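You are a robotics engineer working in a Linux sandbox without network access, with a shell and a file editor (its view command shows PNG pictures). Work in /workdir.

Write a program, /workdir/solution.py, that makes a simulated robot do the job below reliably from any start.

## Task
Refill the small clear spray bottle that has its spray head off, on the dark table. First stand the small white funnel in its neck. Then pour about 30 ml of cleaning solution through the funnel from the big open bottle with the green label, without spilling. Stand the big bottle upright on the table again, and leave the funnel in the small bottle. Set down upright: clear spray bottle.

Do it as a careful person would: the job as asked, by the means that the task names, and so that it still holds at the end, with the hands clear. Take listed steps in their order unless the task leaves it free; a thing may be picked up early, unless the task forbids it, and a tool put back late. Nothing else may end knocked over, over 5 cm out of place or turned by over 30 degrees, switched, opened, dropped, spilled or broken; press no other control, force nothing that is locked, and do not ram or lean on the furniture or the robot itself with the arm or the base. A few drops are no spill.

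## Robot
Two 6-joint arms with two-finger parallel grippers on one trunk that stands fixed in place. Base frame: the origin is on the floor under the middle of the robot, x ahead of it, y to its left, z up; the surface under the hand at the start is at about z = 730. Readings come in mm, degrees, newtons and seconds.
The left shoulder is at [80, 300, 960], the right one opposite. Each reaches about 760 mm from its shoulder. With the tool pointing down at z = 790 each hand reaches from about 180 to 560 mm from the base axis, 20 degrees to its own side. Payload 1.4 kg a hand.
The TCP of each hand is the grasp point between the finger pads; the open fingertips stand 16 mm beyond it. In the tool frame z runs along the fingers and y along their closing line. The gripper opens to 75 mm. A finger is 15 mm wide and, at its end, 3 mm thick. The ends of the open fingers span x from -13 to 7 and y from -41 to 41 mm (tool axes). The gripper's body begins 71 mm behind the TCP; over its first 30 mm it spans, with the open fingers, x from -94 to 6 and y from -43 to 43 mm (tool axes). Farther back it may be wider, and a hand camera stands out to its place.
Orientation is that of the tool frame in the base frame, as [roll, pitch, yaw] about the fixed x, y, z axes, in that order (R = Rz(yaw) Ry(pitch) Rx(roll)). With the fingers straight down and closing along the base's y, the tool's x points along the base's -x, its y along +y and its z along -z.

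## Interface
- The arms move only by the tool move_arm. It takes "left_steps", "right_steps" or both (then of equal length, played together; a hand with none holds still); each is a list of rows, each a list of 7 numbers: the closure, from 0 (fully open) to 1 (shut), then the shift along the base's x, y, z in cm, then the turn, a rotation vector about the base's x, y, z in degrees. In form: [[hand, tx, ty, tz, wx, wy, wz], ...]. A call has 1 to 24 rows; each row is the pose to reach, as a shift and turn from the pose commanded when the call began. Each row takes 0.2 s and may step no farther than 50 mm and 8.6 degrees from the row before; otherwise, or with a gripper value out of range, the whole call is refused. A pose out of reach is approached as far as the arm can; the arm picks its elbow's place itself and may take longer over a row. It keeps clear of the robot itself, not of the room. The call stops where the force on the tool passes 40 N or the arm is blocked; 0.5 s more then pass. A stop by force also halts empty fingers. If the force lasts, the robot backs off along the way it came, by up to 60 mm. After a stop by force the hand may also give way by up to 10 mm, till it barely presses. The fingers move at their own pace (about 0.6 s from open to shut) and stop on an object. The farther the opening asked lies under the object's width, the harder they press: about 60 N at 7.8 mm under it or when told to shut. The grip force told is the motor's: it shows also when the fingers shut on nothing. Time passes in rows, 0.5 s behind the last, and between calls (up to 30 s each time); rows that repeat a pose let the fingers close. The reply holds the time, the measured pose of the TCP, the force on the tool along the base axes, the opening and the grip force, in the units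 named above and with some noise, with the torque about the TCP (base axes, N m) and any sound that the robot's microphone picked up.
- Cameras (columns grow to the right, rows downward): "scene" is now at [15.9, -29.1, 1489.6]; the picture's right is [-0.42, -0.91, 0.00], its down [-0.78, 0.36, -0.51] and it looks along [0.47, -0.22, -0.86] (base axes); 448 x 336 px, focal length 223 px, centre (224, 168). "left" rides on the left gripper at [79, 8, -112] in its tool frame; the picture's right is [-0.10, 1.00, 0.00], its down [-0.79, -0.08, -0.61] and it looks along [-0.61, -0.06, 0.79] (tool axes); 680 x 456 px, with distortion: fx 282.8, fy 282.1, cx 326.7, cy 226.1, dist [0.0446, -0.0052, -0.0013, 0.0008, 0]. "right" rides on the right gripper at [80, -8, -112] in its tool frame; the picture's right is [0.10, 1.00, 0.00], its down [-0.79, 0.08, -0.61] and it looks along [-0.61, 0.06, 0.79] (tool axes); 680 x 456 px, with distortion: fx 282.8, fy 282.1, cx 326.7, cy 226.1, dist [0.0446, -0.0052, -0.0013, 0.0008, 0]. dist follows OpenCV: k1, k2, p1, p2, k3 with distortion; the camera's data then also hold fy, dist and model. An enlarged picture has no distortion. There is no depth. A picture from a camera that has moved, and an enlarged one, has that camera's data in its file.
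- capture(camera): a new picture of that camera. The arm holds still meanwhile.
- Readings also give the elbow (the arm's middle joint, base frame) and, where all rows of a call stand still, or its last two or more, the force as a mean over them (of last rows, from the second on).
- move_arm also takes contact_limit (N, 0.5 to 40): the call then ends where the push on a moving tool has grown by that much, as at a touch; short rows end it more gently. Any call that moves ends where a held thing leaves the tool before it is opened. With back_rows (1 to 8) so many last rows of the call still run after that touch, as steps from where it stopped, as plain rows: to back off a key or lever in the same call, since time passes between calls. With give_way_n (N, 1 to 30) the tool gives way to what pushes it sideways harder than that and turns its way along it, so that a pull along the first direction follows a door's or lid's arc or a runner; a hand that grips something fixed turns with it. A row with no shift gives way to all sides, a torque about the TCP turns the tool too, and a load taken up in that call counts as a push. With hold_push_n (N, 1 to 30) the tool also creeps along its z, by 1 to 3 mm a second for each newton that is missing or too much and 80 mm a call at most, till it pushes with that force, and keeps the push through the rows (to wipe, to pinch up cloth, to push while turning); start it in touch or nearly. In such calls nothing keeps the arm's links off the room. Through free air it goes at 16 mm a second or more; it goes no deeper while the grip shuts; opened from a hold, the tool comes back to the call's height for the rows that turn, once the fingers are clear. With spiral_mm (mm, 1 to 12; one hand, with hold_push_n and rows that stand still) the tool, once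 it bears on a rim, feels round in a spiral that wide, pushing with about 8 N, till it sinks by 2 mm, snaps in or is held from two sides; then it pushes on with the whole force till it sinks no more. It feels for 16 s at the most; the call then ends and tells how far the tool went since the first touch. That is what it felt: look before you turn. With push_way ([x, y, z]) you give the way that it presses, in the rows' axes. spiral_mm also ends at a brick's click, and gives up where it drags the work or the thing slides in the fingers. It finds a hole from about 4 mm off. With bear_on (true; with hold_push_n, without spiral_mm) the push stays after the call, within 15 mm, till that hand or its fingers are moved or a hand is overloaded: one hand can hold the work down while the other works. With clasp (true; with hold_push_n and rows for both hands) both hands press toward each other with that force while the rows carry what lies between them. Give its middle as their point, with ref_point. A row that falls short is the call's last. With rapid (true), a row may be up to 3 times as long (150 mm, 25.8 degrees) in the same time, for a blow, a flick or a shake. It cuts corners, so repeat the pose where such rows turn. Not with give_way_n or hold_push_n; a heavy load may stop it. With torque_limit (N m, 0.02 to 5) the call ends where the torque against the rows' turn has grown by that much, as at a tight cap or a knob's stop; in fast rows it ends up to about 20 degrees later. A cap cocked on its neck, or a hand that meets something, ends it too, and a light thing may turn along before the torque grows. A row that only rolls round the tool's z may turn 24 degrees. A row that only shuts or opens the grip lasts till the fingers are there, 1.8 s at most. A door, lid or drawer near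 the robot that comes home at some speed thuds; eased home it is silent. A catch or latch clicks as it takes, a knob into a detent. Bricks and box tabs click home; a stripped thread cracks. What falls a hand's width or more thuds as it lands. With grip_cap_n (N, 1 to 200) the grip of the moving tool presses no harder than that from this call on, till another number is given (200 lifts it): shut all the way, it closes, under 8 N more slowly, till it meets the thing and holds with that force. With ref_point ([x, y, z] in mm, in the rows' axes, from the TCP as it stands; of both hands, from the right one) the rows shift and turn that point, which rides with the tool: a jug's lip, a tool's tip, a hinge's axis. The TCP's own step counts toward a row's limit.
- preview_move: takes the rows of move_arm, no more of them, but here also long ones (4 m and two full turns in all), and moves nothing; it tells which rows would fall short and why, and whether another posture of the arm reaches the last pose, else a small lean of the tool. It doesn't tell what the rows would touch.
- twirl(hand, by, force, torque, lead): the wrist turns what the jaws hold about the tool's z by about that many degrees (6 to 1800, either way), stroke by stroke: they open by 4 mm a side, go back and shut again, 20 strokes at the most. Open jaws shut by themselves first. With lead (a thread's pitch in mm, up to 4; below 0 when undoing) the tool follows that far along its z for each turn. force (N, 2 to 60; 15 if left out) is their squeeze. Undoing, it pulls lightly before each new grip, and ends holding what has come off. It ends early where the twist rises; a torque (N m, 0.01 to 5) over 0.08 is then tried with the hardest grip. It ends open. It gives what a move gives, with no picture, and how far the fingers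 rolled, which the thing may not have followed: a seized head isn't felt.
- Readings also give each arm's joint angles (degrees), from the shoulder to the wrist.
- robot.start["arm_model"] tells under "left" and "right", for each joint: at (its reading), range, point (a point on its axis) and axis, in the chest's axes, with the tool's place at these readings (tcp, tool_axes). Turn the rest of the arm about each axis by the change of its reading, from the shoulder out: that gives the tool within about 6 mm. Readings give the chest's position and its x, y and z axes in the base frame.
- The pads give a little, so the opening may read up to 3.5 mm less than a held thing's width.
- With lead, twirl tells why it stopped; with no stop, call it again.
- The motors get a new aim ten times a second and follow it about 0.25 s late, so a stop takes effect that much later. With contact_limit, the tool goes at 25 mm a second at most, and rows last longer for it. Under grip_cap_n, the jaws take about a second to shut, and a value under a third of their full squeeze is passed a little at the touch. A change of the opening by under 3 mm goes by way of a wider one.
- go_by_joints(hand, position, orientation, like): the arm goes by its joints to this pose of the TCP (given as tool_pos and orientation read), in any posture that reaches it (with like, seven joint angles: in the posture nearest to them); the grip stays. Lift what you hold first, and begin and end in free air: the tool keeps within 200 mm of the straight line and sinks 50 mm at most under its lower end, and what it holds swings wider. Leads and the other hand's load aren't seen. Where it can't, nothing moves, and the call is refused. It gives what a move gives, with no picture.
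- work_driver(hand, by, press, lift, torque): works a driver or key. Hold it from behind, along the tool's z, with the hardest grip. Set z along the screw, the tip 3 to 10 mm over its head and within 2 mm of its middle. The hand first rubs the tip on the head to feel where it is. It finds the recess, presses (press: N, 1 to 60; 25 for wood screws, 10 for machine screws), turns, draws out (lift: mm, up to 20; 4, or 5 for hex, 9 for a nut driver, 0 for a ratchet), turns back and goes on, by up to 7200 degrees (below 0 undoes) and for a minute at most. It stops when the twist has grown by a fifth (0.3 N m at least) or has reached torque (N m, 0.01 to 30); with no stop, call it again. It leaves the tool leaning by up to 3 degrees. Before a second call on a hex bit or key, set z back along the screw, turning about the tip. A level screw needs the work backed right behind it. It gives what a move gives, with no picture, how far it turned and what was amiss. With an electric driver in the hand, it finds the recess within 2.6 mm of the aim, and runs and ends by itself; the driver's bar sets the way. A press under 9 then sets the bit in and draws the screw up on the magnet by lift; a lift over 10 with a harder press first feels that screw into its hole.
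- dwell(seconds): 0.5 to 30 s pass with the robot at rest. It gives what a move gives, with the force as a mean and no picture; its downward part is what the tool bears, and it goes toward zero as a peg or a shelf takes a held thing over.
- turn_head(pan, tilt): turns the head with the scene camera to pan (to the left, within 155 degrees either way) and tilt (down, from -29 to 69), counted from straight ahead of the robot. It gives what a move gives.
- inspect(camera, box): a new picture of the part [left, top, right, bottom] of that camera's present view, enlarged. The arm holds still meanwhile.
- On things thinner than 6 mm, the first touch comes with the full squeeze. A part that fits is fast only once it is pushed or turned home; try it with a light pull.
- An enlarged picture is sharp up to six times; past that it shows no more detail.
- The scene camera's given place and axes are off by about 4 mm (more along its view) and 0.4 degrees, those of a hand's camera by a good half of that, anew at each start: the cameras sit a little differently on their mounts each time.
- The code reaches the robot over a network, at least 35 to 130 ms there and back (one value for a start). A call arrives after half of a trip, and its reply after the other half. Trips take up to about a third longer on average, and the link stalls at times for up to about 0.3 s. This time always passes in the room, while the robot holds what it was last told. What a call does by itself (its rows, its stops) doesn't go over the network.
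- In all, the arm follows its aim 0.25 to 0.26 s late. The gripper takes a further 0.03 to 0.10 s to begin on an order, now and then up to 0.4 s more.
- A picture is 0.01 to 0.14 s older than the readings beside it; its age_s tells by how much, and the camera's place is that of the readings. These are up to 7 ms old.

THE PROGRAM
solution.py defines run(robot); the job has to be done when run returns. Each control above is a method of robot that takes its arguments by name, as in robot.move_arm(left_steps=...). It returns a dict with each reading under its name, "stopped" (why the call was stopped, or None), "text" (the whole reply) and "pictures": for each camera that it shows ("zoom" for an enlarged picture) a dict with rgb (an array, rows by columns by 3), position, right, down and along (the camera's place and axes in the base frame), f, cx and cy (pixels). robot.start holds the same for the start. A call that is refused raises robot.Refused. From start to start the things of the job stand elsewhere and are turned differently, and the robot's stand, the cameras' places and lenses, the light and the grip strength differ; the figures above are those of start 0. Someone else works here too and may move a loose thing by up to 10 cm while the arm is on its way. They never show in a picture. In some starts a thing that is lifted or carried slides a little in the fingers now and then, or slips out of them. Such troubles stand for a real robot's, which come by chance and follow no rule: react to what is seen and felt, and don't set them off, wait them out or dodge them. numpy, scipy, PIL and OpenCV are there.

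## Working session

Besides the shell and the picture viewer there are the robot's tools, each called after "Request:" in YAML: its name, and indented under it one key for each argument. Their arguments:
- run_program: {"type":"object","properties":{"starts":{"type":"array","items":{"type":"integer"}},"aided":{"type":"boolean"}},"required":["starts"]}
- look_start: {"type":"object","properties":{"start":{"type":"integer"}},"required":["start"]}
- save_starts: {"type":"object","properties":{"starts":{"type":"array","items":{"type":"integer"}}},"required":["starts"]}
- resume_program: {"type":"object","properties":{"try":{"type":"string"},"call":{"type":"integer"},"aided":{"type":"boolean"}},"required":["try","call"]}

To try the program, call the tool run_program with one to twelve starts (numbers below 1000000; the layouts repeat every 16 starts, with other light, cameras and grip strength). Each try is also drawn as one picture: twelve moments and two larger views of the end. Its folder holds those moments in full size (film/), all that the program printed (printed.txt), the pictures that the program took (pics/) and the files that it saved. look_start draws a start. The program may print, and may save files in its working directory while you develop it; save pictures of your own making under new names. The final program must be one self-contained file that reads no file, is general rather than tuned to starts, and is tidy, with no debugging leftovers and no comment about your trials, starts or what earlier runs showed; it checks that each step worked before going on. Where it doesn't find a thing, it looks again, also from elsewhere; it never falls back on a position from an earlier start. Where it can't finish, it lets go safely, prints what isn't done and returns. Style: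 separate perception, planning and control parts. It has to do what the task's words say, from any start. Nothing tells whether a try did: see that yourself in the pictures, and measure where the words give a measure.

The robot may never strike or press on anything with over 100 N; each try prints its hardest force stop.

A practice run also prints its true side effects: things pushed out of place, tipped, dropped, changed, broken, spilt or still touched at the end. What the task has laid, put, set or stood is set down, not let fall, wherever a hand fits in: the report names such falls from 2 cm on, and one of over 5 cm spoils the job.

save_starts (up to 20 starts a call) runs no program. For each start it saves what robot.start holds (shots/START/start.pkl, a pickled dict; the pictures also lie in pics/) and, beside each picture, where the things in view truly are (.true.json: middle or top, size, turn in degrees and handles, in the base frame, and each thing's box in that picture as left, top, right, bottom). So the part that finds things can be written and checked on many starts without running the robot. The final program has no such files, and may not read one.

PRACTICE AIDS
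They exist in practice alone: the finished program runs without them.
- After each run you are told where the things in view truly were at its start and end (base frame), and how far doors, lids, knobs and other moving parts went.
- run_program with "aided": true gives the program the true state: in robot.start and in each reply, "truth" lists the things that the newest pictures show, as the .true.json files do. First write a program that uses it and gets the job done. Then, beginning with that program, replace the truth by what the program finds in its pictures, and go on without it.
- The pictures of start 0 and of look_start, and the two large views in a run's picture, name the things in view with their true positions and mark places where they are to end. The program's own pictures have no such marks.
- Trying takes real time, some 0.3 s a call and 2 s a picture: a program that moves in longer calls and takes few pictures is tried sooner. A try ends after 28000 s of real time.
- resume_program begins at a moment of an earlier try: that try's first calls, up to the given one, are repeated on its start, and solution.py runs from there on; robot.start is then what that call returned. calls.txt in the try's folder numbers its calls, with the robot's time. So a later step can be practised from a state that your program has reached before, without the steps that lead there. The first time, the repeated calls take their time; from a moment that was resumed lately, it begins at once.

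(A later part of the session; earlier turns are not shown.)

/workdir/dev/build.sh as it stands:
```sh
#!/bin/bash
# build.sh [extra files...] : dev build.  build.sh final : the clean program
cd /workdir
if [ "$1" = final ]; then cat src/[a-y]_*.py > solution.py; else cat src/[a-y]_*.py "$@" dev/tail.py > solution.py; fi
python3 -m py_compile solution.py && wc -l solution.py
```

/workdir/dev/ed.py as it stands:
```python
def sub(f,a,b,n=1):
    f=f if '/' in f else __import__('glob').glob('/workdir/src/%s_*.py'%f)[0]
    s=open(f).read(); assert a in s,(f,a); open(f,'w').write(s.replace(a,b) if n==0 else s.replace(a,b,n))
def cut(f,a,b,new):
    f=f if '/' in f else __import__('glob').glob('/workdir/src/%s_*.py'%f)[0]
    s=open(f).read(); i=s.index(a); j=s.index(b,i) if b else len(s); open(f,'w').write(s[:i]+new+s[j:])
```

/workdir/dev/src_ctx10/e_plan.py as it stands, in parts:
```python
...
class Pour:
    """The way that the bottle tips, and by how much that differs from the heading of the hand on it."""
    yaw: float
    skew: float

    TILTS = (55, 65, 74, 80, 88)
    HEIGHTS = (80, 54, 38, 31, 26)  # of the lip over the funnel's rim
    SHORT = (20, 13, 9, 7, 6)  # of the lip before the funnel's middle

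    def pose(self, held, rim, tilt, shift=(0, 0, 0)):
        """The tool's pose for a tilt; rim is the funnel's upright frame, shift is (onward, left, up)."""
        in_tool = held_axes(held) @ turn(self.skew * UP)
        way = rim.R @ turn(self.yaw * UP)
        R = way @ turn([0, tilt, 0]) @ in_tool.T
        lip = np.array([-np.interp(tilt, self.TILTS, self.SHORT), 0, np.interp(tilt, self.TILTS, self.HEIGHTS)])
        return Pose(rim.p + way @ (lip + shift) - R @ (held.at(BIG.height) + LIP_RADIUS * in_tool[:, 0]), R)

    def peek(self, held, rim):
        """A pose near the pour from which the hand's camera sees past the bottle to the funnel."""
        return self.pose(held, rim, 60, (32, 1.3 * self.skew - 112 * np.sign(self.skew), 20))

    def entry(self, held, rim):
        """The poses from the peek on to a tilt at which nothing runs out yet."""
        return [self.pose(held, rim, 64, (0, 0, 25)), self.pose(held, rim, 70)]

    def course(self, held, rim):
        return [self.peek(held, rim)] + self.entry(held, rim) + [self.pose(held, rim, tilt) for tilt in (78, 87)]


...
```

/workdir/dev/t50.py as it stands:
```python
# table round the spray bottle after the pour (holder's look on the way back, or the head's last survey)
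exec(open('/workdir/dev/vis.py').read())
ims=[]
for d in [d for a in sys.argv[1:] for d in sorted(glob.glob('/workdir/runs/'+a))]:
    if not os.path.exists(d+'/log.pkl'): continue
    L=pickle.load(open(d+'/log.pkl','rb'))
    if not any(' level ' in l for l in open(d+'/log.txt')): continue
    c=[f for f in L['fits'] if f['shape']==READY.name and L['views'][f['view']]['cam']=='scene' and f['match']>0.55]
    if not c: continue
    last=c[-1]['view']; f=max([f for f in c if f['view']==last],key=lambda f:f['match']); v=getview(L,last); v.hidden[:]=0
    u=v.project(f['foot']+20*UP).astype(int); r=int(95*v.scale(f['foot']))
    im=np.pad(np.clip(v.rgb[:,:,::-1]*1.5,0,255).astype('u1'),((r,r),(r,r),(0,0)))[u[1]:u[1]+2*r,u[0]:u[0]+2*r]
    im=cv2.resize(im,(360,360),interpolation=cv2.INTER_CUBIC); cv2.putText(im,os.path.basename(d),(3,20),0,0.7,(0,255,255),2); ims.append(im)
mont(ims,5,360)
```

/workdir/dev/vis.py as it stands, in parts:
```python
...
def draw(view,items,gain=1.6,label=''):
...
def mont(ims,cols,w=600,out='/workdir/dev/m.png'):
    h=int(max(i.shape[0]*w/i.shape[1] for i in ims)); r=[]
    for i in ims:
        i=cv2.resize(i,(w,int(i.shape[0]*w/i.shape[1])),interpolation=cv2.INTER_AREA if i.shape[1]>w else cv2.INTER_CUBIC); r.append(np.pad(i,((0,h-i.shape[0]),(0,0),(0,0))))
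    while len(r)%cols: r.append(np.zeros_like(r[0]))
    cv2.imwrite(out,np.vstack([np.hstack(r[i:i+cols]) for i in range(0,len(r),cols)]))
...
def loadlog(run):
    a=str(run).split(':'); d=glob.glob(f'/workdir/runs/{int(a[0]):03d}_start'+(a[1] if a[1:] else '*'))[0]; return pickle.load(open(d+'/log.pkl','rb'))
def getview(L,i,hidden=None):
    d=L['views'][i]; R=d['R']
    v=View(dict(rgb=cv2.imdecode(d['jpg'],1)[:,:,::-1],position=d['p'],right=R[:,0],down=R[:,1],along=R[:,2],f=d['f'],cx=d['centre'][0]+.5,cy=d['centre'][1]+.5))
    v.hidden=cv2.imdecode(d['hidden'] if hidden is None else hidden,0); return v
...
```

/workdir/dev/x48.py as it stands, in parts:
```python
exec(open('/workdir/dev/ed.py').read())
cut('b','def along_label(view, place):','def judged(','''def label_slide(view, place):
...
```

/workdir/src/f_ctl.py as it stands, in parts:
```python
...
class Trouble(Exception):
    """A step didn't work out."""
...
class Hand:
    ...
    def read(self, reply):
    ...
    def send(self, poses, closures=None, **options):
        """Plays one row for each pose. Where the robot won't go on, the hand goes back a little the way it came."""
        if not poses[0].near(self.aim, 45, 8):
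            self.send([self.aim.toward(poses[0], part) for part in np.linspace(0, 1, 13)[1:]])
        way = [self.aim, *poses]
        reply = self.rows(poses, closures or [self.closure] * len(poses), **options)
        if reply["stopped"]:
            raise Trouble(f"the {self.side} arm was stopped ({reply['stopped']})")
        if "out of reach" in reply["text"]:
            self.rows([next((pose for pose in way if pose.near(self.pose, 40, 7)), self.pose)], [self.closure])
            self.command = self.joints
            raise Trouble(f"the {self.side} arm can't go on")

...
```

View /workdir/dev/m.png

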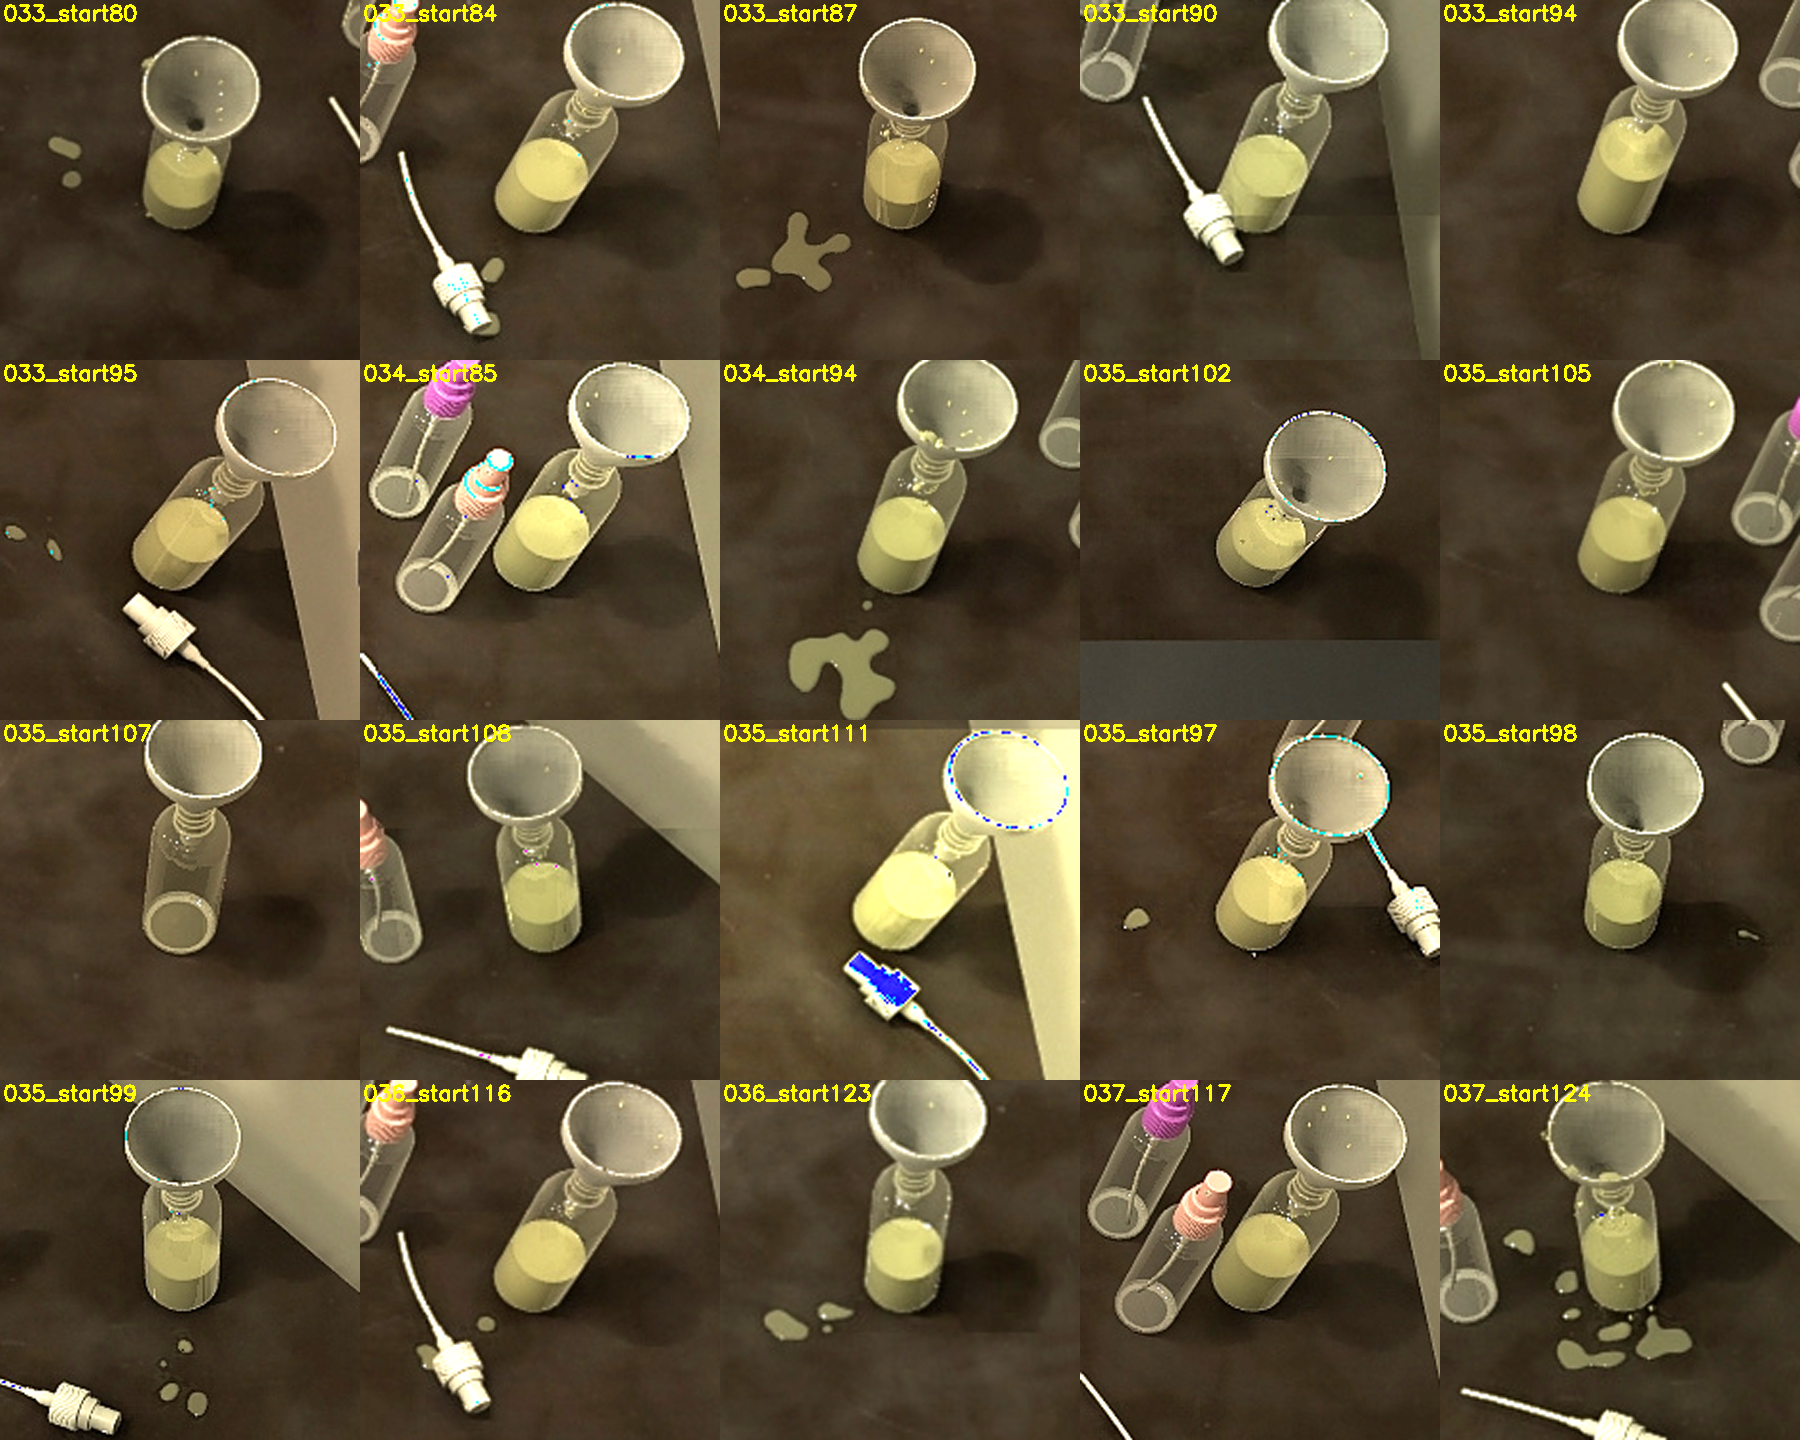

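```bash
cd /workdir && cat > dev/t51.py <<'EOF'
exec(open('/workdir/dev/vis.py').read())
ims=[]
for run in sys.argv[2:]:
    L=loadlog(run); d=glob.glob('/workdir/runs/%03d_start%s'%(int(run.split(':')[0]),run.split(':')[1]))[0]
    ls=[l.split() for l in open(d+'/log.txt') if ' level ' in l]
    k=next(i for i,l in enumerate(ls) if float(l[5])>3)
    for l in (ls[k-2:]+[ls[-1]]*9)[:int(sys.argv[1])]:
        v=getview(L,int(l[3][1:])-1); v.hidden[:]=0; im=draw(v,[],1.5)[::-1,::-1]; w=im.shape[1]
        im=np.ascontiguousarray(im[:,w//5:-w//5]); cv2.putText(im,'%s L%s %s'%(run,l[5],l[-1]),(3,20),0,0.7,(0,255,255),2); ims.append(im)
mont(ims,int(sys.argv[1]),300)
EOF
python3 dev/t51.py 6 33:87 34:94 33:90 35:108
```

```text
(no output)
```

View /workdir/dev/m.png

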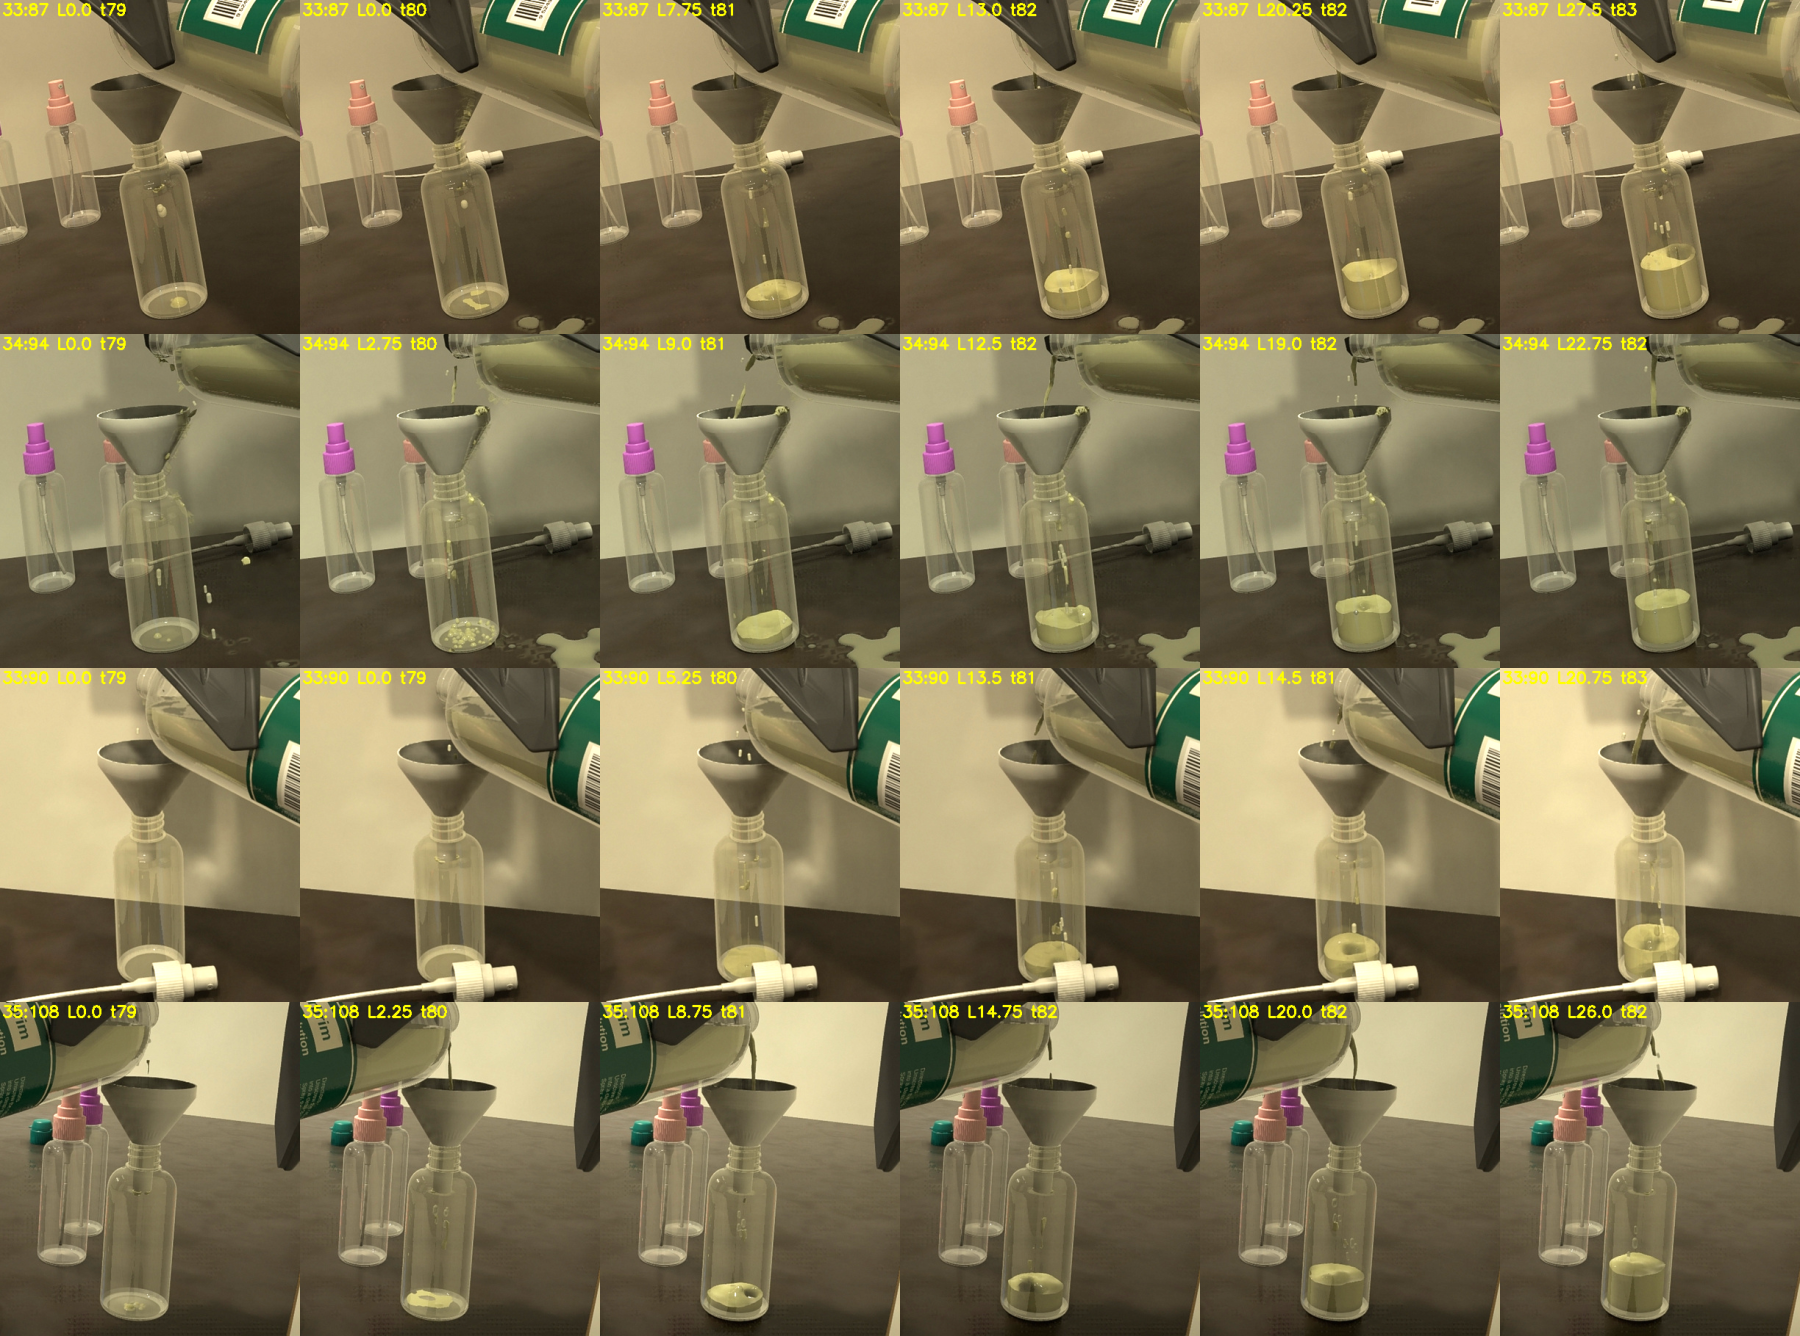

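```bash
cd /workdir && python3 - <<'EOF'
exec(open('/workdir/dev/ed.py').read())
sub('e','HEIGHTS = (80, 54, 38, 31, 26)','HEIGHTS = (80, 56, 42, 35, 30)')
sub('e',"SHORT = (20, 13, 9, 7, 6)  # of the lip before the funnel's middle","SHORT = (20, 8, 1, 0, 2)  # of the lip before the funnel's middle; a thin stream curls back under the lip")
sub('f','''raise Trouble(f"the {self.side} arm was stopped ({reply['stopped']})")''','''raise Trouble(str(reply["stopped"]))''')
EOF
cat dev/t12.py; export OMP_NUM_THREADS=1 OPENBLAS_NUM_THREADS=1; time python3 dev/t12.py 2>&1 | cut -c1-260
```

```text
exec(open('/workdir/dev/vis.py').read())
SC=pickle.load(open('/workdir/dev/scenes.pkl','rb')); EYE={'left':np.array([79,8,-112.]),'right':np.array([80,-8,-112.])}
def setup(n):
    d=SC[n]; sc=Scene(d['table'],[(SH[a],Place(b,UP)) for a,b in d['things']],d['litter'])
    arms={s:Arm(d['start'],s) for s in EYE}; park={s:park_posture(arms[s]) for s in EYE}
    body={s:arms[s].body(park[s],hand_balls(75)) for s in EYE}; room=room_border(sc.table,np.vstack(list(body.values())))
    return sc,{s:Space(arms[s],sc,room,body[OTHER[s]],hand_balls(75)) for s in EYE},park
def g(c):
    h=c.how
    if not hasattr(h,'yaw'): return '%.0f(y%.0f)'%(c.score,h)
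    return '%.0f(y%.0f %s)'%(c.score,h.yaw,'k%d'%h.skew if hasattr(h,'skew') else 'p%d h%d'%(h.pitch,h.height))
def report(sc,sp):
    t0=time.time(); p=plan_seating(sp,EYE)
    if p: o='%s %s %s'%(p[0],g(p[1]),g(p[2]))
    else:
        p=plan_funnel_shift(sp,EYE); o='SHIFT %s %s %.0f %s'%(p[0],g(p[1]),p[2].score,p[2].how) if p else 'NONE'
    t1=time.time(); sc2=sc.without(FUNNEL,SMALL).including(READY,sc.place_of(SMALL))
    p=plan_filling({s:replace(sp[s],scene=sc2) for s in EYE},EYE)
    if p:
        e=p[3].how[0].out(EYE[OTHER[p[0]]])-sc2.place_of(READY).at(40); o+=' | %s %s %s L%.0f az%.0f el%.0f d%.0f'%(p[0],g(p[1]),g(p[2]),p[3].score,yaw_of(e),90-angle_between(e,UP),np.linalg.norm(e))
    else: o+=' | NONE'
    return o+' %.0fs %.0fs'%(t1-t0,time.time()-t1)
if __name__=='__main__':
  for n in [int(a) for a in sys.argv[1:]] or sorted(SC):
    sc,sp,park=setup(n); print(n,report(sc,sp),flush=True)
0 right 27(y30 p70 h57) 28(y45) | right 24(y-15 p33 h74) 23(y-60 k-15) L28 az75 el20 d420 2s 14s
1 right 27(y45 p70 h57) 28(y15) | right 20(y25 p25 h100) 26(y-90 k-15) L22 az150 el28 d420 2s 10s
2 right 27(y60 p70 h57) 28(y30) | right 12(y0 p17 h108) 26(y-30 k-15) L29 az75 el20 d420 2s 6s
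3 right 25(y60 p55 h57) 28(y45) | left 21(y5 p25 h78) 26(y15 k28) L21 az-120 el36 d420 2s 9s
4 right 27(y45 p70 h57) 28(y0) | right 11(y5 p17 h108) 26(y-45 k-15) L23 az90 el20 d420 2s 6s
5 right 25(y15 p80 h57) 21(y75) | right 19(y-45 p25 h78) 26(y-30 k-28) L2 az120 el20 d420 2s 9s
6 right 24(y60 p80 h57) 27(y0) | right 20(y10 p33 h100) 19(y90 k15) L27 az90 el28 d420 2s 9s
7 right 27(y75 p70 h57) 28(y30) | right 25(y25 p33 h74) 23(y-15 k-15) L31 az90 el20 d420 2s 9s
8 right 27(y75 p70 h57) 28(y30) | right 26(y10 p33 h74) 23(y-15 k-15) L29 az75 el20 d420 2s 9s
9 SHIFT right 12(y-15 p120 h61) 25 (array([67.26, 58.15,  0.  ]), 0) | right 21(y5 p25 h78) 26(y-45 k-15) L28 az90 el20 d420 11s 10s
10 right 26(y30 p62 h57) 28(y0) | right 18(y20 p25 h78) 26(y-45 k-28) L23 az90 el20 d420 2s 9s
11 right 23(y30 p48 h57) 28(y30) | right 2(y-20 p25 h100) 12(y90 k45) L31 az135 el20 d420 1s 7s
12 left 27(y-15 p70 h57) 27(y-15) | left 21(y0 p25 h78) 26(y30 k28) L31 az-120 el20 d420 2s 10s
14 right 27(y15 p70 h57) 28(y15) | right 20(y-20 p25 h78) 26(y-30 k-28) L26 az90 el20 d420 2s 9s
15 right 27(y15 p70 h57) 28(y-15) | right 20(y-20 p25 h78) 26(y-105 k-15) L21 az105 el20 d520 2s 9s
real	2m57.232s
user	2m36.071s
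sys	0m20.962s
```

```bash
cd /workdir && dev/build.sh
```

```text
2090 solution.py
```

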